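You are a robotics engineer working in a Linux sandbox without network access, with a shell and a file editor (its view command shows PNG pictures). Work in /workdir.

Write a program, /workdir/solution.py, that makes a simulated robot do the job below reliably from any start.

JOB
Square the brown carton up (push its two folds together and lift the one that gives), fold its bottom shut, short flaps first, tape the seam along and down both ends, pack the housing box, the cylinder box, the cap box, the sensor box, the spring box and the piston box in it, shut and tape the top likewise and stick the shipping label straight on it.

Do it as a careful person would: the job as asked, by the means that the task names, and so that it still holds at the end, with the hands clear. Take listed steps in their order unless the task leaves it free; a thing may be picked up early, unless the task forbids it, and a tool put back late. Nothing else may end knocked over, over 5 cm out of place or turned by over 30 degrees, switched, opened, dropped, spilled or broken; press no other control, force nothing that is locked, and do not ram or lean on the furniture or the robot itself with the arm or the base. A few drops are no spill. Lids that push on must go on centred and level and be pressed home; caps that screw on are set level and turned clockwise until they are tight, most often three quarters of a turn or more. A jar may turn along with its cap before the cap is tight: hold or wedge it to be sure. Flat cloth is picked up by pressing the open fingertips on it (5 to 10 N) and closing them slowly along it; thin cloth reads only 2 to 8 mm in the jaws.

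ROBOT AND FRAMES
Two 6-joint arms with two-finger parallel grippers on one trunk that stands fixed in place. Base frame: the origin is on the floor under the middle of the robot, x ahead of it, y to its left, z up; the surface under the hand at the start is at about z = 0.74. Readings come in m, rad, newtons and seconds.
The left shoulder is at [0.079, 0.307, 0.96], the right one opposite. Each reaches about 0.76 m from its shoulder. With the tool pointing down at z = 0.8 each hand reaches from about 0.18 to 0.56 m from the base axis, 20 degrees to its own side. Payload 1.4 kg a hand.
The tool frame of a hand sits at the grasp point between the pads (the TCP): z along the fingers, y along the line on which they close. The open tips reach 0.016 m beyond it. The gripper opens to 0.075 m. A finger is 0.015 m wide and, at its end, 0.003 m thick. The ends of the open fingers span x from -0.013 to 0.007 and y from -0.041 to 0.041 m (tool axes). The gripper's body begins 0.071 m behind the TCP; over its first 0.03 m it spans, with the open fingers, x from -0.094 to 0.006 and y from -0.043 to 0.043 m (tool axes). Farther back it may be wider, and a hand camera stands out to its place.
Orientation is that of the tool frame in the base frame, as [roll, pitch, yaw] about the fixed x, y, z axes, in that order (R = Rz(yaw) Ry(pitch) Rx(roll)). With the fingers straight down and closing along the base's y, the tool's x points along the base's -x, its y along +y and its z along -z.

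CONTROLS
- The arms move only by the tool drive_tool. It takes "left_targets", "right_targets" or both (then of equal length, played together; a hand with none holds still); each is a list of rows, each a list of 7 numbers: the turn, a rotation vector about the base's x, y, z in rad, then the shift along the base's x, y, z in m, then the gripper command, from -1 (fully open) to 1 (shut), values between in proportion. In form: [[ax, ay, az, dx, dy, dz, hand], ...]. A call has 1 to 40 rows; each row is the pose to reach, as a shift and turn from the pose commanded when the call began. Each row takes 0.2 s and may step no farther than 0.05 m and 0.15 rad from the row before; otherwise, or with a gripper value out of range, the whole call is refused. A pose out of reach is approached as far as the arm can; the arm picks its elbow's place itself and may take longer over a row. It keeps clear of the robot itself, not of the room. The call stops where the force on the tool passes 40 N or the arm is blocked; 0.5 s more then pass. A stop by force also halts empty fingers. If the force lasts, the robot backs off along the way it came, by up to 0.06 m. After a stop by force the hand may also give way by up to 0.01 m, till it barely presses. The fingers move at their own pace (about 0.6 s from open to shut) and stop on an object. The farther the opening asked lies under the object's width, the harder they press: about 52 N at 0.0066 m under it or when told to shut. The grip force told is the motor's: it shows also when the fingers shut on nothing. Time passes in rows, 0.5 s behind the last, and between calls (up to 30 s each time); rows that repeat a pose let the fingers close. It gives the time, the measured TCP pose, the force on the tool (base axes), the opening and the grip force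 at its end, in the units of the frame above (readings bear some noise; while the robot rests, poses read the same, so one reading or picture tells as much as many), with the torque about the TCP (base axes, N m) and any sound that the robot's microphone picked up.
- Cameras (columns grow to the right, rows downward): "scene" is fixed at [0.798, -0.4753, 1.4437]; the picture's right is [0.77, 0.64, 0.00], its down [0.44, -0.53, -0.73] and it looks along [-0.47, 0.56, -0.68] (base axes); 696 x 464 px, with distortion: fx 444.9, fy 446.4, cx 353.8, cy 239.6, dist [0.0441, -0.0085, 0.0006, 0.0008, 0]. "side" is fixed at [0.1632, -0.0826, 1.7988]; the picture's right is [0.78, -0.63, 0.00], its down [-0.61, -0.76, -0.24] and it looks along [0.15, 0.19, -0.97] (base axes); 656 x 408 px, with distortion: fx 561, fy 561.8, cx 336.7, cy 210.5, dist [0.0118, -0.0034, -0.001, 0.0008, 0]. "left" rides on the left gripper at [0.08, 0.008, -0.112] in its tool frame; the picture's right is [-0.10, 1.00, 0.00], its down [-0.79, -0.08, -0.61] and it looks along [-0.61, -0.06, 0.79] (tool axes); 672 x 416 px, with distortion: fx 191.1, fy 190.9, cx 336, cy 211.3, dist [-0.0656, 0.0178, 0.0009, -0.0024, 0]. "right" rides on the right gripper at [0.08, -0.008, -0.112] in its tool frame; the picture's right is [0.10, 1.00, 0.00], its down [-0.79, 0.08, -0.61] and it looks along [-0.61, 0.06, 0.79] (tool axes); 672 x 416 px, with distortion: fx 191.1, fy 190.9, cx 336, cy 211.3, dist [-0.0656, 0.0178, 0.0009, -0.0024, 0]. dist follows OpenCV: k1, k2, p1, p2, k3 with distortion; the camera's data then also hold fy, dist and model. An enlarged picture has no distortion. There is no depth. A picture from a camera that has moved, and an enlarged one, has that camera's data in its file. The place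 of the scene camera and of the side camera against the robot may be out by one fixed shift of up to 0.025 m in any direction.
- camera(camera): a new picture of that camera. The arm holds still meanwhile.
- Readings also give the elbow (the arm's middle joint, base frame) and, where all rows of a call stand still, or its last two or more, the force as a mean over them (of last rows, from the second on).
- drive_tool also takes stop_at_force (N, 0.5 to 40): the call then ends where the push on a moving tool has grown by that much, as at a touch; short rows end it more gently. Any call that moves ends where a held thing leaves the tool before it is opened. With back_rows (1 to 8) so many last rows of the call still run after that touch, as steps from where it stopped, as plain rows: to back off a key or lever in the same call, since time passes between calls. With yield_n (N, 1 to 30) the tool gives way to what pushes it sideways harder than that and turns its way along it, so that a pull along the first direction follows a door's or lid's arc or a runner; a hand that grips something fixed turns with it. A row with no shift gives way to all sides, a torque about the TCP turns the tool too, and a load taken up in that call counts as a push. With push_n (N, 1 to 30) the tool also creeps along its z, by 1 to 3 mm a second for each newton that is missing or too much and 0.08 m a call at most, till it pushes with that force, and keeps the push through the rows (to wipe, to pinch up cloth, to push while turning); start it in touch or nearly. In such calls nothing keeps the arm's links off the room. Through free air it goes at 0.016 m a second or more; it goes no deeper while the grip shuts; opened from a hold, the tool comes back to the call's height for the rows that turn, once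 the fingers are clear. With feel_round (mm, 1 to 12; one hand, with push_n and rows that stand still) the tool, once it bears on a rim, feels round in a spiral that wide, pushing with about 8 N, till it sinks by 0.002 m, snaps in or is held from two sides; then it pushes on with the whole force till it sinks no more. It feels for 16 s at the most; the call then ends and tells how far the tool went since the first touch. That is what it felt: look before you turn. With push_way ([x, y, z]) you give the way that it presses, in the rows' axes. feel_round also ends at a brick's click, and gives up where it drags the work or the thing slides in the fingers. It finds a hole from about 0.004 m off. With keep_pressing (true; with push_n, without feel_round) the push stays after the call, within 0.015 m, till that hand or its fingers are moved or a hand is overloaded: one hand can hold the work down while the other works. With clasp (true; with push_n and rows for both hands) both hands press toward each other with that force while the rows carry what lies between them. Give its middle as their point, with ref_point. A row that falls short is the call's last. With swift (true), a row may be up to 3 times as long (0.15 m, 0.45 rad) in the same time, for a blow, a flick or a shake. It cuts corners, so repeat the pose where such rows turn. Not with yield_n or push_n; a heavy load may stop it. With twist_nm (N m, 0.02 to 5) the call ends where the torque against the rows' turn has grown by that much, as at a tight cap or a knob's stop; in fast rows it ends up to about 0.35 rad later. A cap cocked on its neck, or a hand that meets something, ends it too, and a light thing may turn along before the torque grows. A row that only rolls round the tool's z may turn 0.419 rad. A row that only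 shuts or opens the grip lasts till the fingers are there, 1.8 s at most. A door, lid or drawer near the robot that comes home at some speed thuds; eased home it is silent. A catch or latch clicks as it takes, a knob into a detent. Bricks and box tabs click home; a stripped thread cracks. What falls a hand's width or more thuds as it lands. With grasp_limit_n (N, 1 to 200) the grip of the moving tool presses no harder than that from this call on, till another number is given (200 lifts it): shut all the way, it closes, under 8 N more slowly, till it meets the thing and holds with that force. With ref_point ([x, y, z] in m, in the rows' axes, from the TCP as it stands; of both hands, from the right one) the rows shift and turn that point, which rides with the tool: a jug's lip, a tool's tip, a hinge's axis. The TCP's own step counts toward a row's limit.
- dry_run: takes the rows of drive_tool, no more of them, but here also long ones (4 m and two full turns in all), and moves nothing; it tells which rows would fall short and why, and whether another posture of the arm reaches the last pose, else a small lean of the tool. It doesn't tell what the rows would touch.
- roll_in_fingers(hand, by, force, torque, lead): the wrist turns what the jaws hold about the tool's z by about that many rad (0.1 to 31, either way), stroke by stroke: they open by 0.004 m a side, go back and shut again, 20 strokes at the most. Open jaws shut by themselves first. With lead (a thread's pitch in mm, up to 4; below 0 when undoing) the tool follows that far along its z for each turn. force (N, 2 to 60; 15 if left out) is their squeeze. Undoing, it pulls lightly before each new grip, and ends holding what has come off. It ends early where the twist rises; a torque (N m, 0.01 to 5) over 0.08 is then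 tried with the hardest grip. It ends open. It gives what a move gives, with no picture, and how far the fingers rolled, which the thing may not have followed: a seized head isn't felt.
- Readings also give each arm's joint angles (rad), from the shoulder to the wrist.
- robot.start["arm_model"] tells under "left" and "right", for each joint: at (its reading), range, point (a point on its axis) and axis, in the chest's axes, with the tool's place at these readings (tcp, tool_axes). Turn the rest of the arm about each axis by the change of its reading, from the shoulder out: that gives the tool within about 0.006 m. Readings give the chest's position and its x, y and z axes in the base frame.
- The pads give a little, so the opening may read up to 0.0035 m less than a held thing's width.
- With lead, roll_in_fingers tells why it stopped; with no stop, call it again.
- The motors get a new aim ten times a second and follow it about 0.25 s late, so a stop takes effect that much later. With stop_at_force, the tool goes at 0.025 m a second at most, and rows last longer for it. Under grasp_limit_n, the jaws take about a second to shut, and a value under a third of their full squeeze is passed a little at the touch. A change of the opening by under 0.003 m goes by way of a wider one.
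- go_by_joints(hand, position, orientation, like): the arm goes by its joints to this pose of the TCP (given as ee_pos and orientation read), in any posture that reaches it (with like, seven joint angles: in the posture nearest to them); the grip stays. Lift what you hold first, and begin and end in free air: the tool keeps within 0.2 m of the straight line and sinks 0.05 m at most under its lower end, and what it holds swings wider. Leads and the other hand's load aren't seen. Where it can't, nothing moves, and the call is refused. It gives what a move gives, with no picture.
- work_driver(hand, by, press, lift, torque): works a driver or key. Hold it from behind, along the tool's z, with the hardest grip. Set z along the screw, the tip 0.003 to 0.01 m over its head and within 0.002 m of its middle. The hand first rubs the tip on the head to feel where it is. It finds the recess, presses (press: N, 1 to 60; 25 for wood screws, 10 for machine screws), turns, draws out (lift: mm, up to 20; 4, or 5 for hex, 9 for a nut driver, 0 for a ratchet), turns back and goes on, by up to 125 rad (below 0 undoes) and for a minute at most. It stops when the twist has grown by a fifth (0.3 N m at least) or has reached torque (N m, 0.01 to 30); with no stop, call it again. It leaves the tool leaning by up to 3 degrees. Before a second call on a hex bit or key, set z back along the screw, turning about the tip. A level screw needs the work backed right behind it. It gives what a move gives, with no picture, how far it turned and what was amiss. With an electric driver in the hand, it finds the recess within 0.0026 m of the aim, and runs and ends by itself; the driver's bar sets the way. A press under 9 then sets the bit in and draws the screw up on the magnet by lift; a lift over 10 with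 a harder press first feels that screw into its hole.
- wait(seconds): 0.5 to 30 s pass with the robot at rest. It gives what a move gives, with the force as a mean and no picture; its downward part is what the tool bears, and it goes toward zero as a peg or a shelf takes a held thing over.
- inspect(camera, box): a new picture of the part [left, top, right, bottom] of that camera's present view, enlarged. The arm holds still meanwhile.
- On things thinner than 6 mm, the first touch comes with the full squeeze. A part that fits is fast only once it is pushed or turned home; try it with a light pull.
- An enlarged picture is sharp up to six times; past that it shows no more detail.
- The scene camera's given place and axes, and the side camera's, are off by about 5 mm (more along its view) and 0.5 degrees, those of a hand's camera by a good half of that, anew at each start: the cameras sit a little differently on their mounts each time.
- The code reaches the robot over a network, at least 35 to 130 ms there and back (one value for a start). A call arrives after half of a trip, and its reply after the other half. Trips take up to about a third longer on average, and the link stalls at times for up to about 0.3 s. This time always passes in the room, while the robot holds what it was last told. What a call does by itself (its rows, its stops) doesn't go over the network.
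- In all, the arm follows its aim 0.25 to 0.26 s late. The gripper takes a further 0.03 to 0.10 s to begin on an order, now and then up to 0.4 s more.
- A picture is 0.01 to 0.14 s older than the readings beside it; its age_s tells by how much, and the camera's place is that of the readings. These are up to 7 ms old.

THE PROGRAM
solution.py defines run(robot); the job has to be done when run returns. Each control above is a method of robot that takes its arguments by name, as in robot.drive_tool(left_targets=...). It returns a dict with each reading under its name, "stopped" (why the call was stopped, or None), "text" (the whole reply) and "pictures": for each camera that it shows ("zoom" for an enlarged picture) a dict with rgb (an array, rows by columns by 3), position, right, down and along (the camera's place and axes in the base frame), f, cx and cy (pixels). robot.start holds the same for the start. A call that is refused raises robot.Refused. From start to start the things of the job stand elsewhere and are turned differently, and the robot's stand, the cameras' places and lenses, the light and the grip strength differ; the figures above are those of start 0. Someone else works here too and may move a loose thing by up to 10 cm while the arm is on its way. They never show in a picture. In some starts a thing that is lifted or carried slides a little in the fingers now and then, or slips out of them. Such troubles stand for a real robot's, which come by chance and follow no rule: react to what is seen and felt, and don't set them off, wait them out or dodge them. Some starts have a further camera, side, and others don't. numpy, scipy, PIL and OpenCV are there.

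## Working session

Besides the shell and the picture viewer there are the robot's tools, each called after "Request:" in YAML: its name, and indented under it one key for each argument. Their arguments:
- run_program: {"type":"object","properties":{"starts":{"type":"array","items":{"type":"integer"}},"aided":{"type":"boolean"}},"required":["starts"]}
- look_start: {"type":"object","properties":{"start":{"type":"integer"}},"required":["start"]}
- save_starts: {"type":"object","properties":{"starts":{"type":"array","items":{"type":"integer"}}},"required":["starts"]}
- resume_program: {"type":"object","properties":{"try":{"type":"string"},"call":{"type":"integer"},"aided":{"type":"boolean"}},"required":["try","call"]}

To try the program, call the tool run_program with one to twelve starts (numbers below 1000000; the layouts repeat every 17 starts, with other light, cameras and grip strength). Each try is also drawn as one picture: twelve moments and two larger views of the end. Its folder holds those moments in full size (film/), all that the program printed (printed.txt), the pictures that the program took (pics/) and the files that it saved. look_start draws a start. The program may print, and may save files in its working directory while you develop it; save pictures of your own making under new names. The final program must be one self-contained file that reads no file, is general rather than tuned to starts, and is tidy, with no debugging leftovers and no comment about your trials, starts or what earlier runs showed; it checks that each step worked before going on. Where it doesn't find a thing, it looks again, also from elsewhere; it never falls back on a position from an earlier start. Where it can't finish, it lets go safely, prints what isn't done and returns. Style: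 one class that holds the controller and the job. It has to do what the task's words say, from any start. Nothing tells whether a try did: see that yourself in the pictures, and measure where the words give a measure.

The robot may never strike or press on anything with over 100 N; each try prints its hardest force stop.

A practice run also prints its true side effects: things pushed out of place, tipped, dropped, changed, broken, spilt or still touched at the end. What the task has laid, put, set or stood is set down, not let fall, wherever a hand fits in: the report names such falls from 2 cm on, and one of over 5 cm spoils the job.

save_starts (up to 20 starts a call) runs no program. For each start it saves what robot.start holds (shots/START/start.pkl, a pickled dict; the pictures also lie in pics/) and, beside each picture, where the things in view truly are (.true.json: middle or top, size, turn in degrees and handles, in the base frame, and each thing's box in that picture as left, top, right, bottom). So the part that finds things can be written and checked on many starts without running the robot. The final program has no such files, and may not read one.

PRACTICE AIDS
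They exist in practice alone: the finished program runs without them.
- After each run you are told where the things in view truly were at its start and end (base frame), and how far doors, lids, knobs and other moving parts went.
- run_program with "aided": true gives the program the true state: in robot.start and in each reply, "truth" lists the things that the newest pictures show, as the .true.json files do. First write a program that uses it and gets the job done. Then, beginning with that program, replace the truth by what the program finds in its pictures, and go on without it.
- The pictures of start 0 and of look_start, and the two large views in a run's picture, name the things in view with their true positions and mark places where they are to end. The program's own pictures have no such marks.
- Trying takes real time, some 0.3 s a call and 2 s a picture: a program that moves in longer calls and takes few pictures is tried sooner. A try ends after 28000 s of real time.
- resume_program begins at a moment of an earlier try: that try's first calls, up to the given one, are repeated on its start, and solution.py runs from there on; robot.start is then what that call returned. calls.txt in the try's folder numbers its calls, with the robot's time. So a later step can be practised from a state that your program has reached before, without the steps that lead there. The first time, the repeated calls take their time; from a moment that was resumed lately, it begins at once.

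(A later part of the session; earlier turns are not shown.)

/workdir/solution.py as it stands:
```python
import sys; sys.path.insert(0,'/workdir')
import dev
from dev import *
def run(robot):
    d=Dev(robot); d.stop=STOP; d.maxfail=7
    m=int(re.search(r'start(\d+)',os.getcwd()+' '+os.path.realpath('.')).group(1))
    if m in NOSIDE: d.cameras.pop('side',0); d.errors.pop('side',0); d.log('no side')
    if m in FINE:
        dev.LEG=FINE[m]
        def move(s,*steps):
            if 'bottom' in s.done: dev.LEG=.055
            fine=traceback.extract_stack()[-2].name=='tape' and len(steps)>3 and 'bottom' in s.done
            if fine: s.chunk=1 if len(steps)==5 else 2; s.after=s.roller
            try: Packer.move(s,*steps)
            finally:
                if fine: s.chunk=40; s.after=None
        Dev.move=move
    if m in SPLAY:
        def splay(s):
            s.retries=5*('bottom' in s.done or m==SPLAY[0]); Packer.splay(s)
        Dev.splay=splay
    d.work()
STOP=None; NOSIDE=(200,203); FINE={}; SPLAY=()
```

Request:
run_program:
  starts: [187,188,194,197,199,200,201,202,203,208]
  aided: true

```text
start 187: the program ran to its end; ended at 1508 s after 484 calls; force stops 0; side effects: none; picture: runs/104_start187/film.png
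truly, at the start (base frame, m): brown carton middle [0.281, 0.073, 0.742], turned -26.0 degrees; housing box middle [0.398, 0.46, 0.763], turned -86.0 degrees; brown carton inside top [0.263, 0.038, 0.818], turned -26.0 degrees; cylinder box middle [0.402, 0.33, 0.765], turned -91.0 degrees; cap box middle [0.318, 0.458, 0.766], turned -89.0 degrees; sensor box middle [0.322, 0.328, 0.761], turned -85.0 degrees; spring box middle [0.245, 0.455, 0.762], turned -84.0 degrees; piston box middle [0.249, 0.325, 0.763], turned -90.0 degrees; shipping label middle [0.441, -0.294, 0.815], turned -120.0 degrees; brown carton left wall middle [0.25, 0.089, 0.748], turned to 2.0 degrees (shut 90.0, open 0.0); brown carton left bottom flap middle [0.214, 0.017, 0.748], turned to 0.0 degrees (shut 90.0, open 0.0); brown carton front bottom flap middle [0.244, -0.002, 0.742], turned to 0.0 degrees (shut 90.0, open 0.0); brown carton left top flap middle [0.285, 0.161, 0.748], turned to 0.0 degrees (shut 90.0, open 0.0); brown carton front top flap middle [0.318, 0.149, 0.742], turned to 0.0 degrees (shut 90.0, open 0.0); order board middle [0.315, 0.389, 0.744], turned -88.0 degrees; brown carton back wall middle [0.415, 0.007, 0.751], turned to 178.0 degrees (shut 90.0, open 0.0)
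truly, at the end (base frame, m): brown carton middle [0.474, -0.01, 0.787], turned -44.0 degrees; housing box middle [0.481, -0.082, 0.762], turned 130.0 degrees; brown carton inside top [0.421, -0.065, 0.748], turned -44.0 degrees; cylinder box middle [0.438, -0.126, 0.764], turned -42.0 degrees; cap box middle [0.371, -0.059, 0.765], turned -50.0 degrees; sensor box middle [0.415, -0.02, 0.76], turned -46.0 degrees; spring box middle [0.401, -0.094, 0.796], turned 135.0 degrees; piston box middle [0.439, -0.046, 0.791], turned -46.0 degrees; shipping label middle [0.394, -0.094, 0.835], turned -134.0 degrees; red tape gun middle [0.261, -0.438, 0.769], turned -90.0 degrees; order board middle [0.315, 0.389, 0.744], turned -88.0 degrees; label feeder middle [0.464, -0.307, 0.777], turned -120.0 degrees; brown carton back wall middle [0.37, -0.123, 0.787], turned to 91.8 degrees (shut 90.0, open 0.0); brown carton back top flap middle [0.397, -0.096, 0.833], turned to 90.2 degrees (shut 90.0, open 0.0); hose plug middle [0.498, 0.442, 0.746], turned 90.0 degrees; hose plug middle [0.498, -0.472, 0.746], turned -90.0 degrees
truly, parts that move: brown carton left wall turns from 90 (shut) to 0 (open) degrees: 2 at the start, 2 to 91.2 on the way, 88.2 at the end; brown carton left bottom flap turns from 90 (shut) to 0 (open) degrees: 0 at the start, -1.3 to 171.9 on the way, 89.7 at the end; brown carton front bottom flap turns from 90 (shut) to 0 (open) degrees: 0 at the start, 0 to 90.8 on the way, 90 at the end; brown carton left top flap turns from 90 (shut) to 0 (open) degrees: 0 at the start, 0 to 109.4 on the way, 89.9 at the end; brown carton front top flap turns from 90 (shut) to 0 (open) degrees: 0 at the start, -1.3 to 90.3 on the way, 90.2 at the end; brown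 carton back wall turns from 90 (shut) to 0 (open) degrees: 178 at the start, 53.3 to 178 on the way, 91.8 at the end; brown carton back bottom flap turns from 90 (shut) to 0 (open) degrees: 0 at the start, -1.1 to 90.6 on the way, 90 at the end; brown carton back top flap turns from 90 (shut) to 0 (open) degrees: 0 at the start, -5.8 to 90.3 on the way, 90.2 at the end

start 188: the program ran to its end; ended at 1464 s after 463 calls; force stops 0; side effects: none; picture: runs/104_start188/film.png
truly, at the start (base frame, m): brown carton middle [0.486, 0.012, 0.742], turned -82.0 degrees; housing box middle [0.51, 0.253, 0.763], turned 175.0 degrees; brown carton inside top [0.447, 0.007, 0.818], turned -82.0 degrees; cylinder box middle [0.381, 0.27, 0.765], turned 170.0 degrees; cap box middle [0.52, 0.332, 0.766], turned 172.0 degrees; sensor box middle [0.391, 0.349, 0.761], turned 176.0 degrees; spring box middle [0.529, 0.405, 0.762], turned 177.0 degrees; piston box middle [0.4, 0.421, 0.763], turned 171.0 degrees; shipping label middle [0.593, -0.371, 0.815], turned -75.0 degrees; brown carton front bottom flap middle [0.403, 0.0, 0.742], turned to 0.0 degrees (shut 90.0, open 0.0); brown carton left bottom flap middle [0.402, 0.036, 0.748], turned to 0.0 degrees (shut 90.0, open 0.0); brown carton back bottom flap middle [0.425, -0.148, 0.751], turned to 0.0 degrees (shut 90.0, open 0.0); order board middle [0.453, 0.346, 0.744], turned 173.0 degrees; brown carton right bottom flap middle [0.433, -0.182, 0.744], turned to -0.0 degrees (shut 90.0, open 0.0); brown carton left wall middle [0.481, 0.047, 0.748], turned to 2.0 degrees (shut 90.0, open 0.0); brown carton back wall middle [0.508, -0.136, 0.751], turned to 178.0 degrees (shut 90.0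, open 0.0)
truly, at the end (base frame, m): brown carton middle [0.481, 0.001, 0.787], turned -39.0 degrees; housing box middle [0.495, -0.071, 0.762], turned 140.0 degrees; brown carton inside top [0.433, -0.059, 0.748], turned -39.0 degrees; cylinder box middle [0.456, -0.116, 0.764], turned 140.0 degrees; cap box middle [0.383, -0.06, 0.765], turned 144.0 degrees; sensor box middle [0.427, -0.016, 0.76], turned 141.0 degrees; spring box middle [0.418, -0.089, 0.796], turned 142.0 degrees; piston box middle [0.452, -0.04, 0.791], turned 141.0 degrees; shipping label middle [0.41, -0.086, 0.835], turned -129.0 degrees; red tape gun middle [0.388, -0.492, 0.769], turned -90.0 degrees; order board middle [0.453, 0.346, 0.744], turned 173.0 degrees; brown carton back wall middle [0.387, -0.121, 0.787], turned to 91.2 degrees (shut 90.0, open 0.0); brown carton back top flap middle [0.411, -0.091, 0.833], turned to 90.0 degrees (shut 90.0, open 0.0); brown carton right top flap middle [0.491, -0.106, 0.829], turned to 89.9 degrees (shut 90.0, open 0.0); brown carton back bottom flap middle [0.411, -0.091, 0.742], turned to 90.0 degrees (shut 90.0, open 0.0); brown carton left top flap middle [0.377, -0.013, 0.829], turned to 89.9 degrees (shut 90.0, open 0.0)
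truly, parts that move: brown carton front bottom flap turns from 90 (shut) to 0 (open) degrees: 0 at the start, -0.5 to 90.9 on the way, 90 at the end; brown carton left bottom flap turns from 90 (shut) to 0 (open) degrees: 0 at the start, -0.5 to 171.1 on the way, 89.7 at the end; brown carton back bottom flap turns from 90 (shut) to 0 (open) degrees: 0 at the start, -1.1 to 90.8 on the way, 90 at the end; brown carton right bottom flap turns from 90 (shut) to 0 (open) degrees: -0 at the start, -0 to 172 on the way, 89.7 at the end; brown carton left wall turns from 90 (shut) to 0 (open) degrees: 2 at the start, 2 to 89.9 on the way, 88.8 at the end; brown carton back wall turns from 90 (shut) to 0 (open) degrees: 178 at the start, 54.9 to 178 on the way, 91.2 at the end; brown carton right wall turns from 90 (shut) to 0 (open) degrees: 2 at the start, 2 to 125.1 on the way, 88.8 at the end; brown carton right top flap turns from 90 (shut) to 0 (open) degrees: -0 at the start, -0 to 101.1 on the way, 89.9 at the end

start 194: the program ran to its end; ended at 1528 s after 469 calls; force stops 0; side effects: none; picture: runs/104_start194/film.png
truly, at the start (base frame, m): brown carton middle [0.457, -0.124, 0.742], turned -92.0 degrees; housing box middle [0.525, 0.258, 0.763], turned -82.0 degrees; brown carton inside top [0.418, -0.123, 0.818], turned -92.0 degrees; cylinder box middle [0.539, 0.128, 0.765], turned -87.0 degrees; cap box middle [0.445, 0.249, 0.766], turned -85.0 degrees; sensor box middle [0.459, 0.12, 0.761], turned -81.0 degrees; spring box middle [0.373, 0.241, 0.762], turned -80.0 degrees; piston box middle [0.387, 0.112, 0.763], turned -86.0 degrees; shipping label middle [0.648, -0.504, 0.815], turned -71.0 degrees; brown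 carton back bottom flap middle [0.367, -0.271, 0.751], turned to 0.0 degrees (shut 90.0, open 0.0); brown carton front bottom flap middle [0.373, -0.121, 0.742], turned to 0.0 degrees (shut 90.0, open 0.0); brown carton left bottom flap middle [0.379, -0.086, 0.748], turned to 0.0 degrees (shut 90.0, open 0.0); brown carton back wall middle [0.451, -0.274, 0.751], turned to 178.0 degrees (shut 90.0, open 0.0); brown carton left wall middle [0.458, -0.089, 0.748], turned to 2.0 degrees (shut 90.0, open 0.0); brown carton back top flap middle [0.535, -0.278, 0.751], turned to 0.0 degrees (shut 90.0, open 0.0); brown carton front top flap middle [0.541, -0.128, 0.742], turned to 0.0 degrees (shut 90.0, open 0.0)
truly, at the end (base frame, m): brown carton middle [0.5, -0.041, 0.787], turned -43.0 degrees; housing box middle [0.511, -0.113, 0.762], turned 134.0 degrees; brown carton inside top [0.448, -0.097, 0.748], turned -43.0 degrees; cylinder box middle [0.467, -0.154, 0.764], turned -40.0 degrees; cap box middle [0.398, -0.092, 0.765], turned 137.0 degrees; sensor box middle [0.444, -0.057, 0.76], turned 134.0 degrees; spring box middle [0.426, -0.125, 0.796], turned -42.0 degrees; piston box middle [0.464, -0.076, 0.79], turned -44.0 degrees; shipping label middle [0.475, -0.072, 0.835], turned 47.0 degrees; brown carton back wall middle [0.399, -0.157, 0.787], turned to 92.2 degrees (shut 90.0, open 0.0); brown carton back top flap middle [0.425, -0.129, 0.833], turned to 89.8 degrees (shut 90.0, open 0.0); order board middle [0.449, 0.182, 0.744], turned -84.0 degrees; brown carton right top flap middle [0.503, -0.15, 0.829], turned to 89.9 degrees (shut 90.0, open 0.0); brown carton left top flap middle [0.397, -0.048, 0.829], turned to 89.9 degrees (shut 90.0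, open 0.0); brown carton back bottom flap middle [0.425, -0.129, 0.742], turned to 90.0 degrees (shut 90.0, open 0.0); red tape gun middle [0.478, -0.544, 0.769], turned -109.0 degrees
truly, parts that move: brown carton back bottom flap turns from 90 (shut) to 0 (open) degrees: 0 at the start, -1.5 to 90.5 on the way, 90 at the end; brown carton front bottom flap turns from 90 (shut) to 0 (open) degrees: 0 at the start, -1.1 to 90.7 on the way, 90 at the end; brown carton left bottom flap turns from 90 (shut) to 0 (open) degrees: 0 at the start, 0 to 168.3 on the way, 89.7 at the end; brown carton back wall turns from 90 (shut) to 0 (open) degrees: 178 at the start, 55.2 to 178 on the way, 92.2 at the end; brown carton left wall turns from 90 (shut) to 0 (open) degrees: 2 at the start, 2 to 90.4 on the way, 87.8 at the end; brown carton back top flap turns from 90 (shut) to 0 (open) degrees: 0 at the start, -2.6 to 90.3 on the way, 89.8 at the end; brown carton front top flap turns from 90 (shut) to 0 (open) degrees: 0 at the start, 0 to 90.3 on the way, 90.2 at the end; brown carton left top flap turns from 90 (shut) to 0 (open) degrees: 0 at the start, -1 to 125.6 on the way, 89.9 at the end

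start 197: the program ran to its end; ended at 510 s after 166 calls; force stops 0; side effects: none; picture: runs/104_start197/film.png
truly, at the start (base frame, m): brown carton middle [0.342, 0.166, 0.742], turned -91.0 degrees; housing box middle [0.381, 0.54, 0.763], turned -89.0 degrees; brown carton inside top [0.303, 0.167, 0.818], turned -91.0 degrees; cylinder box middle [0.379, 0.41, 0.765], turned -94.0 degrees; cap box middle [0.301, 0.542, 0.766], turned -92.0 degrees; sensor box middle [0.299, 0.412, 0.761], turned -88.0 degrees; spring box middle [0.228, 0.543, 0.762], turned -87.0 degrees; piston box middle [0.226, 0.413, 0.763], turned -93.0 degrees; shipping label middle [0.48, -0.303, 0.815], turned -110.0 degrees; brown carton back bottom flap middle [0.255, 0.018, 0.751], turned to 0.0 degrees (shut 90.0, open 0.0); brown carton back wall middle [0.339, 0.016, 0.751], turned to 178.0 degrees (shut 90.0, open 0.0); brown carton right bottom flap middle [0.258, -0.017, 0.744], turned to -0.0 degrees (shut 90.0, open 0.0); brown carton right wall middle [0.338, -0.019, 0.744], turned to 2.0 degrees (shut 90.0, open 0.0); order board middle [0.295, 0.474, 0.744], turned -91.0 degrees; brown carton back top flap middle [0.423, 0.014, 0.751], turned to 0.0 degrees (shut 90.0, open 0.0); brown carton front bottom flap middle [0.259, 0.168, 0.742], turned to 0.1 degrees (shut 90.0, open 0.0)
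truly, at the end (base frame, m): brown carton middle [0.437, 0.049, 0.742], turned -71.0 degrees; housing box middle [0.381, 0.541, 0.763], turned -89.0 degrees; brown carton inside top [0.399, 0.036, 0.818], turned -71.0 degrees; cylinder box middle [0.379, 0.411, 0.765], turned -94.0 degrees; cap box middle [0.301, 0.543, 0.766], turned -92.0 degrees; sensor box middle [0.299, 0.413, 0.761], turned -88.0 degrees; spring box middle [0.228, 0.544, 0.762], turned -87.0 degrees; piston box middle [0.226, 0.414, 0.763], turned -93.0 degrees; shipping label middle [0.48, -0.303, 0.815], turned -110.0 degrees; red tape gun middle [0.306, -0.344, 0.769], turned -74.0 degrees; order board middle [0.295, 0.475, 0.744], turned -91.0 degrees; brown carton left bottom flap middle [0.335, 0.095, 0.811], turned to 0.0 degrees (shut 90.0, open 0.0); label feeder middle [0.504, -0.312, 0.777], turned -110.0 degrees; brown carton left wall middle [0.411, 0.122, 0.811], turned to 62.9 degrees (shut 90.0, open 0.0); brown carton right bottom flap middle [0.41, -0.115, 0.809], turned to 0.0 degrees (shut 90.0, open 0.0); hose plug middle [0.498, -0.422, 0.746], turned -90.0 degrees
truly, parts that move: brown carton back bottom flap turns from 90 (shut) to 0 (open) degrees: 0 at the start, 0 to 0.2 on the way, 0.2 at the end; brown carton back wall turns from 90 (shut) to 0 (open) degrees: 178 at the start, 71.5 to 178 on the way, 117.1 at the end; brown carton right bottom flap turns from 90 (shut) to 0 (open) degrees: -0 at the start, -0 to -0 on the way, 0 at the end; brown carton right wall turns from 90 (shut) to 0 (open) degrees: 2 at the start, 2 to 108.5 on the way, 62.9 at the end; brown carton back top flap turns from 90 (shut) to 0 (open) degrees: 0 at the start, 0 to 0.2 on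 the way, 0.2 at the end; brown carton front bottom flap turns from 90 (shut) to 0 (open) degrees: 0.1 at the start, 0 to 0.1 on the way, 0 at the end; brown carton right top flap turns from 90 (shut) to 0 (open) degrees: -0 at the start, -0 to 1.4 on the way, 1.4 at the end; brown carton left bottom flap turns from 90 (shut) to 0 (open) degrees: 0 at the start, 0 to 0 on the way, 0 at the end

start 199: the program ran to its end; ended at 1398 s after 457 calls; force stops 0; side effects: none; picture: runs/104_start199/film.png
truly, at the start (base frame, m): brown carton middle [0.396, 0.189, 0.742], turned -81.0 degrees; housing box middle [0.339, 0.531, 0.763], turned 7.0 degrees; brown carton inside top [0.356, 0.183, 0.818], turned -81.0 degrees; cylinder box middle [0.469, 0.542, 0.765], turned 2.0 degrees; cap box middle [0.346, 0.451, 0.766], turned 4.0 degrees; sensor box middle [0.475, 0.462, 0.761], turned 8.0 degrees; spring box middle [0.352, 0.378, 0.762], turned 9.0 degrees; piston box middle [0.482, 0.389, 0.763], turned 3.0 degrees; shipping label middle [0.57, -0.298, 0.815], turned -93.0 degrees; brown carton back bottom flap middle [0.336, 0.028, 0.751], turned to 0.0 degrees (shut 90.0, open 0.0); brown carton right bottom flap middle [0.345, -0.006, 0.744], turned to -0.0 degrees (shut 90.0, open 0.0); order board middle [0.414, 0.452, 0.744], turned 5.0 degrees; brown carton front bottom flap middle [0.313, 0.176, 0.742], turned to 0.0 degrees (shut 90.0, open 0.0); brown carton back wall middle [0.418, 0.041, 0.751], turned to 178.0 degrees (shut 90.0, open 0.0); brown carton left bottom flap middle [0.311, 0.211, 0.748], turned to 0.0 degrees (shut 90.0, open 0.0); brown carton right wall middle [0.424, 0.006, 0.744], turned to 2.0 degrees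 (shut 90.0, open 0.0)
truly, at the end (base frame, m): brown carton middle [0.477, -0.017, 0.787], turned -41.0 degrees; housing box middle [0.485, -0.089, 0.762], turned -50.0 degrees; brown carton inside top [0.427, -0.075, 0.748], turned -41.0 degrees; cylinder box middle [0.446, -0.131, 0.764], turned -39.0 degrees; cap box middle [0.375, -0.07, 0.765], turned -45.0 degrees; sensor box middle [0.417, -0.027, 0.76], turned -40.0 degrees; spring box middle [0.408, -0.102, 0.796], turned -41.0 degrees; piston box middle [0.444, -0.051, 0.791], turned -42.0 degrees; shipping label middle [0.401, -0.099, 0.835], turned -130.0 degrees; red tape gun middle [0.413, -0.367, 0.769], turned -89.0 degrees; order board middle [0.414, 0.452, 0.744], turned 5.0 degrees; brown carton back wall middle [0.38, -0.136, 0.787], turned to 91.6 degrees (shut 90.0, open 0.0); brown carton back top flap middle [0.405, -0.107, 0.833], turned to 90.1 degrees (shut 90.0, open 0.0); brown carton right top flap middle [0.483, -0.125, 0.829], turned to 89.9 degrees (shut 90.0, open 0.0); brown carton back bottom flap middle [0.405, -0.107, 0.742], turned to 90.0 degrees (shut 90.0, open 0.0); brown carton left top flap middle [0.373, -0.028, 0.829], turned to 89.9 degrees (shut 90.0, open 0.0)
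truly, parts that move: brown carton back bottom flap turns from 90 (shut) to 0 (open) degrees: 0 at the start, -1.5 to 90.7 on the way, 90 at the end; brown carton right bottom flap turns from 90 (shut) to 0 (open) degrees: -0 at the start, -0 to 172 on the way, 89.7 at the end; brown carton front bottom flap turns from 90 (shut) to 0 (open) degrees: 0 at the start, 0 to 90.8 on the way, 90 at the end; brown carton back wall turns from 90 (shut) to 0 (open) degrees: 178 at the start, 52.9 to 178 on the way, 91.6 at the end; brown carton left bottom flap turns from 90 (shut) to 0 (open) degrees: 0 at the start, -0.5 to 169.8 on the way, 89.7 at the end; brown carton right wall turns from 90 (shut) to 0 (open) degrees: 2 at the start, 2 to 127.1 on the way, 88.4 at the end; brown carton left wall turns from 90 (shut) to 0 (open) degrees: 2 at the start, 2 to 90.9 on the way, 88.4 at the end; brown carton right top flap turns from 90 (shut) to 0 (open) degrees: -0 at the start, -0 to 102.8 on the way, 89.9 at the end

start 200: the program ran to its end; ended at 1431 s after 403 calls; force stops 0; side effects: none; picture: runs/104_start200/film.png
truly, at the start (base frame, m): housing box middle [0.477, 0.444, 0.763], turned -75.0 degrees; brown carton inside top [0.401, 0.046, 0.819], turned -99.0 degrees; cylinder box middle [0.506, 0.317, 0.765], turned -80.0 degrees; cap box middle [0.399, 0.426, 0.766], turned -78.0 degrees; sensor box middle [0.428, 0.299, 0.761], turned -74.0 degrees; spring box middle [0.328, 0.41, 0.762], turned -73.0 degrees; piston box middle [0.357, 0.283, 0.763], turned -79.0 degrees; shipping label middle [0.555, -0.285, 0.815], turned -74.0 degrees; brown carton back bottom flap middle [0.335, -0.095, 0.751], turned to 0.0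 degrees (shut 90.0, open 0.0); brown carton front bottom flap middle [0.357, 0.053, 0.742], turned to 0.0 degrees (shut 90.0, open 0.0); brown carton right bottom flap middle [0.333, -0.13, 0.744], turned to -0.0 degrees (shut 90.0, open 0.0); brown carton left bottom flap middle [0.367, 0.087, 0.749], turned to 0.0 degrees (shut 90.0, open 0.0); order board middle [0.41, 0.359, 0.744], turned -77.0 degrees; brown carton back wall middle [0.418, -0.108, 0.751], turned to 178.0 degrees (shut 90.0, open 0.0); brown carton left wall middle [0.446, 0.075, 0.749], turned to 2.0 degrees (shut 90.0, open 0.0); brown carton back top flap middle [0.501, -0.12, 0.751], turned to -0.0 degrees (shut 90.0, open 0.0)
truly, at the end (base frame, m): brown carton middle [0.48, 0.065, 0.787], turned -33.0 degrees; housing box middle [0.502, -0.004, 0.762], turned 142.0 degrees; brown carton inside top [0.438, 0.001, 0.748], turned -33.0 degrees; cylinder box middle [0.466, -0.053, 0.764], turned -31.0 degrees; cap box middle [0.386, -0.001, 0.765], turned 144.0 degrees; sensor box middle [0.427, 0.043, 0.76], turned -34.0 degrees; spring box middle [0.424, -0.029, 0.796], turned -32.0 degrees; shipping label middle [0.418, -0.03, 0.835], turned -124.0 degrees; red tape gun middle [0.4, -0.364, 0.769], turned -88.0 degrees; order board middle [0.41, 0.359, 0.744], turned -77.0 degrees; brown carton left wall middle [0.346, 0.061, 0.787], turned to 87.9 degrees (shut 90.0, open 0.0); brown carton left top flap middle [0.379, 0.041, 0.829], turned to 89.8 degrees (shut 90.0, open 0.0); brown carton back wall middle [0.4, -0.066, 0.787], turned to 92.1 degrees (shut 90.0, open 0.0); label feeder middle [0.58, -0.278, 0.777], turned -74.0 degrees; brown carton back top flap middle [0.421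, -0.034, 0.833], turned to 90.1 degrees (shut 90.0, open 0.0); brown carton front top flap middle [0.459, 0.033, 0.833], turned to 90.1 degrees (shut 90.0, open 0.0)
truly, parts that move: brown carton back bottom flap turns from 90 (shut) to 0 (open) degrees: 0 at the start, -1.7 to 90.5 on the way, 90 at the end; brown carton front bottom flap turns from 90 (shut) to 0 (open) degrees: 0 at the start, 0 to 90.8 on the way, 90 at the end; brown carton right bottom flap turns from 90 (shut) to 0 (open) degrees: -0 at the start, -0.1 to 169.9 on the way, 89.7 at the end; brown carton left bottom flap turns from 90 (shut) to 0 (open) degrees: 0 at the start, -0.1 to 172 on the way, 89.7 at the end; brown carton back wall turns from 90 (shut) to 0 (open) degrees: 178 at the start, 57.6 to 178 on the way, 92.1 at the end; brown carton left wall turns from 90 (shut) to 0 (open) degrees: 2 at the start, 2 to 122.4 on the way, 87.9 at the end; brown carton back top flap turns from 90 (shut) to 0 (open) degrees: -0 at the start, -5.7 to 90.3 on the way, 90.1 at the end; brown carton left top flap turns from 90 (shut) to 0 (open) degrees: 0 at the start, -0.7 to 123.8 on the way, 89.8 at the end

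start 201: the program ran to its end; ended at 1696 s after 535 calls; force stops 0; side effects: none; picture: runs/104_start201/film.png
truly, at the start (base frame, m): brown carton middle [0.475, 0.023, 0.742], turned -62.0 degrees; housing box middle [0.355, 0.239, 0.763], turned 96.0 degrees; brown carton inside top [0.44, 0.004, 0.818], turned -62.0 degrees; cylinder box middle [0.345, 0.369, 0.765], turned 91.0 degrees; cap box middle [0.435, 0.245, 0.766], turned 93.0 degrees; sensor box middle [0.425, 0.375, 0.761], turned 97.0 degrees; spring box middle [0.508, 0.251, 0.762], turned 98.0 degrees; piston box middle [0.498, 0.38, 0.763], turned 92.0 degrees; shipping label middle [0.636, -0.411, 0.815], turned -91.0 degrees; order board middle [0.435, 0.313, 0.744], turned 94.0 degrees; brown carton left bottom flap middle [0.388, 0.016, 0.748], turned to 0.0 degrees (shut 90.0, open 0.0); brown carton front bottom flap middle [0.401, -0.017, 0.742], turned to 0.0 degrees (shut 90.0, open 0.0); brown carton back bottom flap middle [0.472, -0.149, 0.751], turned to 0.0 degrees (shut 90.0, open 0.0); brown carton left wall middle [0.458, 0.054, 0.748], turned to 2.0 degrees (shut 90.0, open 0.0); brown carton left top flap middle [0.529, 0.092, 0.748], turned to 0.0 degrees (shut 90.0, open 0.0); brown carton right bottom flap middle [0.492, -0.178, 0.744], turned to -0.0 degrees (shut 90.0, open 0.0)
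truly, at the end (base frame, m): brown carton middle [0.486, -0.014, 0.787], turned -42.0 degrees; housing box middle [0.499, -0.086, 0.762], turned 130.0 degrees; brown carton inside top [0.435, -0.071, 0.748], turned -42.0 degrees; cylinder box middle [0.457, -0.128, 0.764], turned -39.0 degrees; cap box middle [0.388, -0.068, 0.765], turned -45.0 degrees; sensor box middle [0.431, -0.03, 0.76], turned -40.0 degrees; spring box middle [0.418, -0.1, 0.796], turned 139.0 degrees; piston box middle [0.455, -0.052, 0.79], turned 135.0 degrees; shipping label middle [0.411, -0.096, 0.835], turned -131.0 degrees; red tape gun middle [0.429, -0.415, 0.769], turned -92.0 degrees; order board middle [0.435, 0.313, 0.744], turned 94.0 degrees; brown carton back wall middle [0.387, -0.131, 0.787], turned to 91.8 degrees (shut 90.0, open 0.0); brown carton back top flap middle [0.412, -0.103, 0.833], turned to 90.0 degrees (shut 90.0, open 0.0); brown carton right top flap middle [0.491, -0.122, 0.829], turned to 89.8 degrees (shut 90.0, open 0.0); brown carton back bottom flap middle [0.412, -0.103, 0.742], turned to 90.0 degrees (shut 90.0, open 0.0); brown carton left top flap middle [0.382, -0.023, 0.829], turned to 89.8 degrees (shut 90.0, open 0.0)
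truly, parts that move: brown carton left bottom flap turns from 90 (shut) to 0 (open) degrees: 0 at the start, -0.6 to 165.7 on the way, 89.7 at the end; brown carton front bottom flap turns from 90 (shut) to 0 (open) degrees: 0 at the start, -1.5 to 90.8 on the way, 90 at the end; brown carton back bottom flap turns from 90 (shut) to 0 (open) degrees: 0 at the start, -1.4 to 90.5 on the way, 90 at the end; brown carton left wall turns from 90 (shut) to 0 (open) degrees: 2 at the start, 2 to 91.6 on the way, 88.2 at the end; brown carton left top flap turns from 90 (shut) to 0 (open) degrees: 0 at the start, -1.5 to 108.5 on the way, 89.8 at the end; brown carton right bottom flap turns from 90 (shut) to 0 (open) degrees: -0 at the start, -0.5 to 166 on the way, 89.7 at the end; brown carton back wall turns from 90 (shut) to 0 (open) degrees: 178 at the start, 55.6 to 178 on the way, 91.8 at the end; brown carton front top flap turns from 90 (shut) to 0 (open) degrees: 0 at the start, 0 to 90.3 on the way, 90.1 at the end

start 202: the program ran to its end; ended at 1509 s after 478 calls; force stops 0; side effects: none; picture: runs/104_start202/film.png
truly, at the start (base frame, m): brown carton middle [0.443, -0.098, 0.742], turned -47.0 degrees; housing box middle [0.343, 0.139, 0.763], turned 93.0 degrees; brown carton inside top [0.414, -0.125, 0.818], turned -47.0 degrees; cylinder box middle [0.339, 0.269, 0.765], turned 88.0 degrees; cap box middle [0.423, 0.141, 0.766], turned 90.0 degrees; sensor box middle [0.419, 0.271, 0.761], turned 94.0 degrees; spring box middle [0.496, 0.143, 0.762], turned 95.0 degrees; piston box middle [0.492, 0.273, 0.763], turned 89.0 degrees; shipping label middle [0.583, -0.47, 0.815], turned -122.0 degrees; brown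 carton left bottom flap middle [0.361, -0.127, 0.748], turned to 0.0 degrees (shut 90.0, open 0.0); brown carton front bottom flap middle [0.382, -0.155, 0.742], turned to 0.0 degrees (shut 90.0, open 0.0); brown carton left wall middle [0.419, -0.072, 0.748], turned to 2.0 degrees (shut 90.0, open 0.0); brown carton left top flap middle [0.478, -0.018, 0.748], turned to 0.0 degrees (shut 90.0, open 0.0); order board middle [0.426, 0.209, 0.744], turned 91.0 degrees; brown carton front top flap middle [0.505, -0.041, 0.742], turned to 0.0 degrees (shut 90.0, open 0.0); brown carton back bottom flap middle [0.484, -0.265, 0.751], turned to 0.0 degrees (shut 90.0, open 0.0)
truly, at the end (base frame, m): brown carton middle [0.473, -0.011, 0.787], turned -42.0 degrees; housing box middle [0.484, -0.08, 0.762], turned 140.0 degrees; brown carton inside top [0.422, -0.068, 0.748], turned -42.0 degrees; cylinder box middle [0.443, -0.125, 0.764], turned 142.0 degrees; cap box middle [0.375, -0.065, 0.765], turned -39.0 degrees; sensor box middle [0.416, -0.025, 0.76], turned -41.0 degrees; spring box middle [0.408, -0.094, 0.796], turned 139.0 degrees; piston box middle [0.442, -0.048, 0.791], turned 140.0 degrees; shipping label middle [0.394, -0.092, 0.835], turned -132.0 degrees; red tape gun middle [0.409, -0.516, 0.769], turned -88.0 degrees; brown carton back wall middle [0.373, -0.128, 0.787], turned to 91.3 degrees (shut 90.0, open 0.0); order board middle [0.426, 0.209, 0.744], turned 91.0 degrees; brown carton back top flap middle [0.398, -0.099, 0.833], turned to 90.0 degrees (shut 90.0, open 0.0); brown carton right top flap middle [0.477, -0.119, 0.829], turned to 89.9 degrees (shut 90.0, open 0.0); brown carton back bottom flap middle [0.398, -0.099, 0.742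], turned to 90.0 degrees (shut 90.0, open 0.0); brown carton right wall middle [0.506, -0.144, 0.787], turned to 88.7 degrees (shut 90.0, open 0.0)
truly, parts that move: brown carton left bottom flap turns from 90 (shut) to 0 (open) degrees: 0 at the start, -0.2 to 171.5 on the way, 89.7 at the end; brown carton front bottom flap turns from 90 (shut) to 0 (open) degrees: 0 at the start, 0 to 90.7 on the way, 90 at the end; brown carton left wall turns from 90 (shut) to 0 (open) degrees: 2 at the start, 2 to 90.6 on the way, 88.7 at the end; brown carton left top flap turns from 90 (shut) to 0 (open) degrees: 0 at the start, 0 to 108.8 on the way, 89.9 at the end; brown carton front top flap turns from 90 (shut) to 0 (open) degrees: 0 at the start, -1.1 to 90.3 on the way, 90.2 at the end; brown carton back bottom flap turns from 90 (shut) to 0 (open) degrees: 0 at the start, -1.3 to 90.5 on the way, 90 at the end; brown carton back wall turns from 90 (shut) to 0 (open) degrees: 178 at the start, 53.1 to 178 on the way, 91.3 at the end; brown carton right bottom flap turns from 90 (shut) to 0 (open) degrees: -0 at the start, -0 to 166.9 on the way, 89.7 at the end

start 203: the program ran to its end; ended at 1037 s after 307 calls; force stops 0; side effects: pk caps is still touched; picture: runs/104_start203/film.png
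truly, at the start (base frame, m): brown carton middle [0.367, 0.103, 0.742], turned -93.0 degrees; housing box middle [0.218, 0.363, 0.763], turned 96.0 degrees; brown carton inside top [0.328, 0.105, 0.818], turned -93.0 degrees; cylinder box middle [0.209, 0.492, 0.765], turned 91.0 degrees; cap box middle [0.298, 0.369, 0.766], turned 93.0 degrees; sensor box middle [0.288, 0.498, 0.761], turned 97.0 degrees; spring box middle [0.371, 0.374, 0.762], turned 98.0 degrees; piston box middle [0.361, 0.504, 0.763], turned 92.0 degrees; shipping label middle [0.454, -0.276, 0.815], turned -110.0 degrees; brown carton back bottom flap middle [0.275, -0.042, 0.751], turned to 0.0 degrees (shut 90.0, open 0.0); brown carton front bottom flap middle [0.284, 0.107, 0.742], turned to 0.0 degrees (shut 90.0, open 0.0); brown carton back wall middle [0.359, -0.047, 0.751], turned to 178.0 degrees (shut 90.0, open 0.0); brown carton left bottom flap middle [0.289, 0.142, 0.748], turned to 0.0 degrees (shut 90.0, open 0.0); order board middle [0.298, 0.437, 0.744], turned 94.0 degrees; brown carton left wall middle [0.369, 0.138, 0.748], turned to 2.0 degrees (shut 90.0, open 0.0); brown carton back top flap middle [0.443, -0.052, 0.751], turned to 0.0 degrees (shut 90.0, open 0.0)
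truly, at the end (base frame, m): brown carton middle [0.467, 0.055, 0.787], turned -39.0 degrees; housing box middle [0.474, -0.015, 0.762], turned -46.0 degrees; brown carton inside top [0.418, -0.004, 0.748], turned -39.0 degrees; cylinder box middle [0.394, -0.026, 0.763], turned -39.0 degrees; cap box middle [0.217, 0.353, 0.972], turned 180.0 degrees; sensor box middle [0.288, 0.498, 0.761], turned 97.0 degrees; spring box middle [0.371, 0.374, 0.762], turned 98.0 degrees; piston box middle [0.361, 0.504, 0.763], turned 92.0 degrees; shipping label middle [0.454, -0.276, 0.815], turned -110.0 degrees; red tape gun middle [0.281, -0.399, 0.769], turned -93.0 degrees; order board middle [0.298, 0.437, 0.744], turned 94.0 degrees; label feeder middle [0.479, -0.285, 0.777], turned -110.0 degrees; brown carton left top flap middle [0.333, 0.065, 0.867], turned to 0.9 degrees (shut 90.0, open 0.0); brown carton back top flap middle [0.373, -0.066, 0.871], turned to 1.0 degrees (shut 90.0, open 0.0); hose plug middle [0.498, 0.442, 0.746], turned 90.0 degrees; brown carton left wall middle [0.333, 0.065, 0.787], turned to 88.4 degrees (shut 90.0, open 0.0)
truly, parts that move: brown carton back bottom flap turns from 90 (shut) to 0 (open) degrees: 0 at the start, -1.4 to 90.6 on the way, 90.1 at the end; brown carton front bottom flap turns from 90 (shut) to 0 (open) degrees: 0 at the start, 0 to 90.8 on the way, 90.2 at the end; brown carton back wall turns from 90 (shut) to 0 (open) degrees: 178 at the start, 54.6 to 178 on the way, 91.6 at the end; brown carton left bottom flap turns from 90 (shut) to 0 (open) degrees: 0 at the start, -0.9 to 171.3 on the way, 89.8 at the end; brown carton left wall turns from 90 (shut) to 0 (open) degrees: 2 at the start, 2 to 91.3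 on the way, 88.4 at the end; brown carton back top flap turns from 90 (shut) to 0 (open) degrees: 0 at the start, 0 to 1 on the way, 1 at the end; brown carton right top flap turns from 90 (shut) to 0 (open) degrees: -0 at the start, -0 to 2.6 on the way, 1.4 at the end; brown carton front top flap turns from 90 (shut) to 0 (open) degrees: 0 at the start, -0.2 to 1.7 on the way, -0.2 at the end

start 208: the program ran to its end; ended at 1654 s after 537 calls; force stops 0; side effects: none; picture: runs/104_start208/film.png
truly, at the start (base frame, m): brown carton middle [0.368, -0.034, 0.742], turned -101.0 degrees; housing box middle [0.45, 0.333, 0.763], turned -92.0 degrees; brown carton inside top [0.329, -0.026, 0.818], turned -101.0 degrees; cylinder box middle [0.441, 0.203, 0.765], turned -97.0 degrees; cap box middle [0.37, 0.338, 0.766], turned -95.0 degrees; sensor box middle [0.362, 0.208, 0.761], turned -91.0 degrees; spring box middle [0.297, 0.343, 0.762], turned -90.0 degrees; piston box middle [0.289, 0.213, 0.763], turned -96.0 degrees; shipping label middle [0.506, -0.466, 0.815], turned -106.0 degrees; brown carton back wall middle [0.338, -0.181, 0.751], turned to 178.0 degrees (shut 90.0, open 0.0); order board middle [0.361, 0.27, 0.744], turned -94.0 degrees; brown carton back bottom flap middle [0.256, -0.164, 0.751], turned to 0.0 degrees (shut 90.0, open 0.0); brown carton front bottom flap middle [0.286, -0.017, 0.742], turned to 0.0 degrees (shut 90.0, open 0.0); brown carton right wall middle [0.331, -0.216, 0.744], turned to 2.0 degrees (shut 90.0, open 0.0); brown carton right bottom flap middle [0.253, -0.199, 0.744], turned to -0.0 degrees (shut 90.0, open 0.0); brown carton left wall middle [0.375, 0.0, 0.748], turned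 to 2.0 degrees (shut 90.0, open 0.0)
truly, at the end (base frame, m): brown carton middle [0.487, -0.026, 0.787], turned -42.0 degrees; housing box middle [0.5, -0.096, 0.762], turned 135.0 degrees; brown carton inside top [0.435, -0.083, 0.748], turned -42.0 degrees; cylinder box middle [0.458, -0.139, 0.764], turned -38.0 degrees; cap box middle [0.387, -0.08, 0.765], turned 139.0 degrees; sensor box middle [0.431, -0.04, 0.76], turned 139.0 degrees; spring box middle [0.417, -0.113, 0.796], turned -42.0 degrees; piston box middle [0.456, -0.064, 0.791], turned -44.0 degrees; shipping label middle [0.411, -0.116, 0.835], turned -132.0 degrees; order board middle [0.361, 0.27, 0.744], turned -94.0 degrees; red tape gun middle [0.368, -0.484, 0.769], turned -86.0 degrees; brown carton back wall middle [0.386, -0.142, 0.787], turned to 91.0 degrees (shut 90.0, open 0.0); brown carton back top flap middle [0.412, -0.114, 0.833], turned to 89.9 degrees (shut 90.0, open 0.0); brown carton right top flap middle [0.491, -0.133, 0.829], turned to 89.9 degrees (shut 90.0, open 0.0); label feeder middle [0.531, -0.473, 0.777], turned -106.0 degrees; brown carton back bottom flap middle [0.412, -0.114, 0.742], turned to 90.0 degrees (shut 90.0, open 0.0)
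truly, parts that move: brown carton back wall turns from 90 (shut) to 0 (open) degrees: 178 at the start, 54.8 to 178 on the way, 91 at the end; brown carton back bottom flap turns from 90 (shut) to 0 (open) degrees: 0 at the start, -1 to 90.7 on the way, 90 at the end; brown carton front bottom flap turns from 90 (shut) to 0 (open) degrees: 0 at the start, 0 to 90.9 on the way, 90 at the end; brown carton right wall turns from 90 (shut) to 0 (open) degrees: 2 at the start, 2 to 125.2 on the way, 89 at the end; brown carton right bottom flap turns from 90 (shut) to 0 (open) degrees: -0 at the start, -0 to 172 on the way, 89.7 at the end; brown carton left wall turns from 90 (shut) to 0 (open) degrees: 2 at the start, 2 to 89.7 on the way, 89 at the end; brown carton left bottom flap turns from 90 (shut) to 0 (open) degrees: 0 at the start, 0 to 170.5 on the way, 89.7 at the end; brown carton left top flap turns from 90 (shut) to 0 (open) degrees: 0 at the start, 0 to 113.7 on the way, 89.9 at the end
```

```bash
cd /workdir; cat src/*.py > solution.py; for s in 187 188 194 197 199 200 201 202 203 208; do echo "-- $s"; grep -E "FAIL|END|STOPPED" runs/104_start$s/log.txt | cut -c1-220; done
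```

```text
-- 187
END []
-- 188
END []
-- 194
END []
-- 197
FAIL square_up RuntimeError('a fingertip slipped off its fold') square_up:1966
FAIL square_up RuntimeError('a fingertip slipped off its fold') square_up:1966
FAIL square_up RuntimeError('a fingertip slipped off its fold') square_up:1966
FAIL square_up RuntimeError('a fingertip slipped off its fold') square_up:1966
END ['square the carton up']
-- 199
END []
-- 200
END []
-- 201
FAIL pack-housing RuntimeError('the left hand does not hold what it should') pack:2207 take:2062 move:1414 check:1424
FAIL pack-housing RuntimeError('stopped in row 7 (left hand): the held thing left the tool; the commanded pose is now the measured one') pack:2207 take:2062 move:1410 drive:46
END []
-- 202
END []
-- 203
FAIL pack-cap RuntimeError('the left hand does not get down to where it should') pack:2210 move:1414 check:1427
FAIL pack-cap RuntimeError('the left hand does not get down to where it should') pack:2210 move:1414 check:1427
FAIL pack-cap RuntimeError('the left hand does not get down to where it should') pack:2210 move:1414 check:1427
FAIL pack-cap RuntimeError('the left hand does not get down to where it should') pack:2210 move:1414 check:1427
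FAIL pack-cap RuntimeError('the left hand does not get down to where it should') pack:2210 move:1414 check:1427
END ['pack the cap box']
-- 208
FAIL seal-bottom RuntimeError('the tape has a gap') seal:2132
END []
```

```bash
cd /workdir; sed -n '/=== survey/,$p' runs/104_start197/log.txt | cut -c1-200 | head -90
```

```text
=== survey call 45 t=128 real=161 cpu=18
   plan squarin hoistin m-10  7s
   plan squarin hoistin m12 [414 154 -82] 22s
   fit4 0.89 [341 166 -91] c2 [1 1 -2 0] err[0 0 0 0]
#52 perform L R carton[426 157 742 -84 0]
#53 perform Le[-1 1 -5] R 
   fit4 0.91 [424 157 -84] c3 [2 2 1 -1] err[0 0 1 0]
   fit4 0.90 [424 158 -84] c3 [2 2 2 -1] err[0 1 1 0]
#66 square_ Le[-7 4 -1]F[0 1 6] Re[-7 -6 -2]F[-2 -1 8] 
   touch left -1.8
   touch right -1.5
#67 square_ L R 
#68 square_ L 
#69 square_ Le[-3 -7 -1]F[-2 11 2] Re[-3 8 2]F[4 -14 0] 
   span359 [-106.6 -8.4 1.5] [252.7 -6.5 10.6]
#70 square_ Le[-5 -6 -1]F[-1 10 2] Re[2 21 19]F[3 -10 2] lw=36
   span345 [-107.6 -9.6 1.2] [225.9 0.2 90.3]
   span345 [-107.6 -9.6 1.2] [225.9 0.2 90.3]
#71 square_ L Re[9 19 37]F[-2 -1 5] carton[424 223 742 -83 0] lw=108
#72 square_ L R carton[421 198 742 -84 0] lw=68
#73 square_ L RF[-6 -1 -4] 
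   fit4 0.77 [420 198 -84] c68 [-1 1 0 -2] err[1 -1 -1 0]
=== square_up call 79 t=238 real=286 cpu=34
   plan squarin m-1  2s
   fit4 0.80 [420 199 -84] c67 [0 1 2 -2] err[1 0 -1 0]
#86 square_ Le[-6 3 0]F[-2 0 8] Re[-6 -6 -1]F[2 -1 9] 
   touch left -0.5
   touch right -0.2
#87 square_ L RF[7 1 -3] 
#88 square_ L 
#89 square_ Le[-26 -55 17] Re[-19 59 33] carton[416 161 742 -75 0] lw=60
   span263 [-61.8 -56.6 19.3] [200.0 -37.3 41.3]
FAIL square_up RuntimeError('a fingertip slipped off its fold') square_up:1966
=== fail89 call 89 t=261 real=306 cpu=37
#90 let_go L RF[7 2 -3] 
   fit4W 0.79 [416 156 -75] c62 [1 2 1 -2] err[0 0 1 0]
   fit4W 0.79 [416 156 -75] c62 [1 2 1 -2] err[1 -1 1 0]
   fit4W 0.79 [416 156 -75] c62 [1 1 1 -2] err[0 0 1 0]
=== recover98 call 98 t=289 real=355 cpu=46
   fit4 0.70 [416 157 -75] c60 [2 2 2 -3] err[0 -1 0 0]
#105 square_ Le[-6 3 0]F[-1 4 10] Re[-8 -4 1]F[-5 -3 9] 
   touch left -0.2
   touch right -0.3
#106 square_ L R 
#107 square_ R 
#108 square_ R 
#109 square_ Le[-3 -43 18] Re[-44 62 29] carton[423 120 742 -71 0]
   span264 [-72.6 -26.0 20.5] [190.3 -38.8 35.8]
FAIL square_up RuntimeError('a fingertip slipped off its fold') square_up:1966
=== fail109 call 109 t=327 real=392 cpu=49
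#110 let_go L R 
   fit4W 0.69 [423 117 -71] c61 [2 0 2 -2] err[1 -1 1 0]
   fit4W 0.74 [422 121 -71] c59 [0 -1 1 1] err[1 0 0 0]
   fit4W 0.70 [423 118 -71] c60 [2 0 0 -1] err[1 -2 0 0]
=== recover118 call 118 t=358 real=492 cpu=58
   fit4 0.69 [421 121 -71] c58 [0 -1 3 0] err[1 -1 -1 0]
#125 square_ Le[-7 3 0]F[-2 3 10] Re[-6 -3 4]F[2 -3 9] 
   touch left -0.3
   touch right 0.3
#126 square_ L Re[-4 1 -1] 
#127 square_ L R 
#128 square_ L R 
#129 square_ R 
#130 square_ Le[5 -40 20] Re[-57 65 22] carton[431 88 742 -69 0] lw=58
   span257 [-74.4 -15.7 22.5] [181.4 -41.3 26.1]
FAIL square_up RuntimeError('a fingertip slipped off its fold') square_up:1966
=== fail130 call 130 t=398 real=590 cpu=61
#131 let_go L RF[6 1 -2] 
   fit4 0.72 [429 88 -69] c57 [0 -1 1 1] err[0 -1 -1 0]
   fit4 0.75 [430 86 -69] c59 [1 0 1 1] err[1 -2 0 0]
=== recover140 call 140 t=428 real=642 cpu=63
   plan squarin m-11  4s
   fit4 0.76 [429 88 -69] c57 [0 0 3 0] err[0 -1 -1 0]
#148 square_ Le[-10 5 0]F[-3 5 14] Re[4 -1 33]F[-8 0 20] 
   touch left -0.3
   touch right 27.0
#149 square_ L Re[5 -1 23]F[2 -2 9] 
#150 square_ Re[10 0 35]F[8 -3 14] 
#151 square_ Re[-2 7 19]F[-5 0 9] 
#152 square_ Re[-11 12 15]F[-6 3 7] 
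#153 square_ Le[10 -38 23] Re[-59 67 20] carton[436 53 752 -70 6] lw=62
   span253 [-74.9 -10.9 25.3] [177.0 -37.4 22.7]
FAIL square_up RuntimeError('a fingertip slipped off its fold') square_up:1966
=== fail153 call 153 t=468 real=676 cpu=66
#154 let_go L R carton[437 49 742 -71 0]
   fit4 0.76 [436 45 -71] c64 [2 -1 2 1] err[1 -3 0 0]
=== recover162 call 162 t=496 real=706 cpu=69
=== park-left-right call 164 t=510 real=714 cpu=69
END ['square the carton up']
```

```bash
cd /workdir; sed -n '/=== turn_upright/,$p' runs/104_start203/log.txt | cut -c1-200 | head -70
```

```text
=== turn_upright call 196 t=693 real=1027 cpu=146
   plan stowing stowing stowing stowing stowing stowing towing. m16 [410 0 -40] 0s
   fit2 0.77 [385 -63 -43] c92 [-1 2 3 1]
#202 perform L op2.4 
#203 perform L carton[466 55 787 -39 90] ftf=-0
   fit3 0.64 [407 0 -40] c93 [-1 4 3 -2] err[1 4 0 -1]
   fit3W 0.64 [407 0 -40] c93 [-1 4 3 -2] err[1 4 0 -1]
   fit3W 0.67 [407 -2 -40] c92 [0 2 3 -3] err[0 2 0 -1]
   plan taking_ m-0  0s
   plan taking_ m2  0s
#213 take Le[-3 -1 -2] op49.1 
#214 take L op49.1 housing[220 364 834 95 1]
#215 approac L op49.1 housing[462 -9 964 -30 24]
#216 approac L op49.1 housing[454 -36 953 -42 18]
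   grasp [-3 0 1] [0 -1 0]
   fit2 0.69 [406 -3 -40] c92 [-1 1 3 -3] err[1 1 0 -1]
#221 pack L op49.0 housing[470 -18 770 -41 9] rbf=91
#222 pack L housing[469 -18 763 -42 1]
=== pack-housing call 222 t=780 real=1142 cpu=153
   plan taking_ m-46  0s
   plan taking_ m-6  0s
#226 take L op51.7 cylinder[209 442 765 92 1]
#227 take L op46.4 cylinder[208 444 828 90 13]
#228 approac L op46.4 cylinder[424 10 942 -36 14]
#229 approac LF[-3 5 -3] op46.4 cylinder[414 -3 940 -41 12]
   grasp [0 0 0] [0 0 0]
   fit2 0.72 [405 -2 -40] c92 [-1 1 4 -2] err[-1 2 0 -1]
#234 pack Le[-1 -1 6]F[0 0 4] op46.4 cylinder[396 -25 774 -42 21]
#235 pack LF[7 -6 3] housing[474 -15 763 -46 0] cylinder[394 -25 763 -39 3]
=== pack-cylinder call 235 t=817 real=1194 cpu=154
#240 take Le[-3 0 -2] op45.2 cap[295 369 766 91 0]
#241 take L op45.2 cap[299 369 838 91 0]
#242 approac LF[8 -3 5] op45.2 cap[458 90 982 140 24]
#243 approac LF[-6 3 -4] op45.2 cap[386 23 958 138 15]
   grasp [0 0 -3] [0 1 1]
#245 approac L op45.2 cap[386 23 952 138 15]
   fit2 0.80 [405 -2 -40] c92 [-2 1 4 -1] err[-2 2 0 -1]
#248 pack Le[-9 6 29]F[1 -1 13] op44.8 cap[362 6 802 139 9] lbf=90
FAIL pack-cap RuntimeError('the left hand does not get down to where it should') pack:2210 move:1414 check:1427
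=== fail248 call 248 t=851 real=1241 cpu=156
#249 let_go Le[32 -27 -11]F[5 -4 -2] op44.8 R cap[392 -21 898 139 12]
#250 park L op44.8 cap[269 370 1046 165 15]
#251 park L op44.8 cap[218 354 972 179 6]
   fit2 0.58 [405 -1 -40] c92 [0 3 4 -1] err[-1 3 0 -1]
   fit2W 0.58 [405 -1 -40] c92 [0 3 4 -1] err[-1 3 0 -1]
=== recover254 call 254 t=872 real=1278 cpu=158
#255 approac L op44.8 cap[387 26 959 138 14]
   grasp [0 0 -4] [0 0 0]
#258 approac LF[-4 4 -4] op44.8 cap[387 26 953 138 14]
   fit2 0.80 [405 -2 -40] c92 [-2 1 4 -1] err[-1 2 0 -1]
#261 pack Le[-9 7 30]F[-2 1 12] op44.8 cap[362 8 802 139 8]
FAIL pack-cap RuntimeError('the left hand does not get down to where it should') pack:2210 move:1414 check:1427
=== fail261 call 261 t=893 real=1310 cpu=158
#262 let_go Le[0 -1 5] op44.8 R 
#263 park L op44.8 cap[308 254 935 161 14]
#264 park L op44.8 cap[219 354 972 179 5]
   fit2 0.68 [405 -1 -40] c92 [0 3 4 -1] err[-1 3 0 -1]
   fit2W 0.68 [405 -1 -40] c92 [0 3 4 -1] err[-1 3 0 -1]
=== recover267 call 267 t=914 real=1344 cpu=161
#268 approac LF[-6 6 -4] op44.8 cap[387 25 960 139 15]
   grasp [0 0 -3] [0 0 0]
#271 approac L op44.8 cap[386 25 953 139 14]
   fit2 0.80 [405 -2 -40] c92 [-2 1 4 -1] err[-1 2 0 -1]
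#274 pack Le[-9 7 29]F[-2 2 11] op44.8 cap[362 8 802 139 8]
FAIL pack-cap RuntimeError('the left hand does not get down to where it should') pack:2210 move:1414 check:1427
=== fail274 call 274 t=935 real=1376 cpu=161
#275 let_go Le[34 -30 -6]F[-5 4 -6] op44.8 R cap[395 -21 902 139 13]
#276 park L op44.8 cap[221 333 975 -169 13]
#277 park L op44.8 cap[219 354 973 180 5]
   fit2 0.60 [405 -1 -40] c93 [0 2 4 -3] err[-1 3 0 -1]
```

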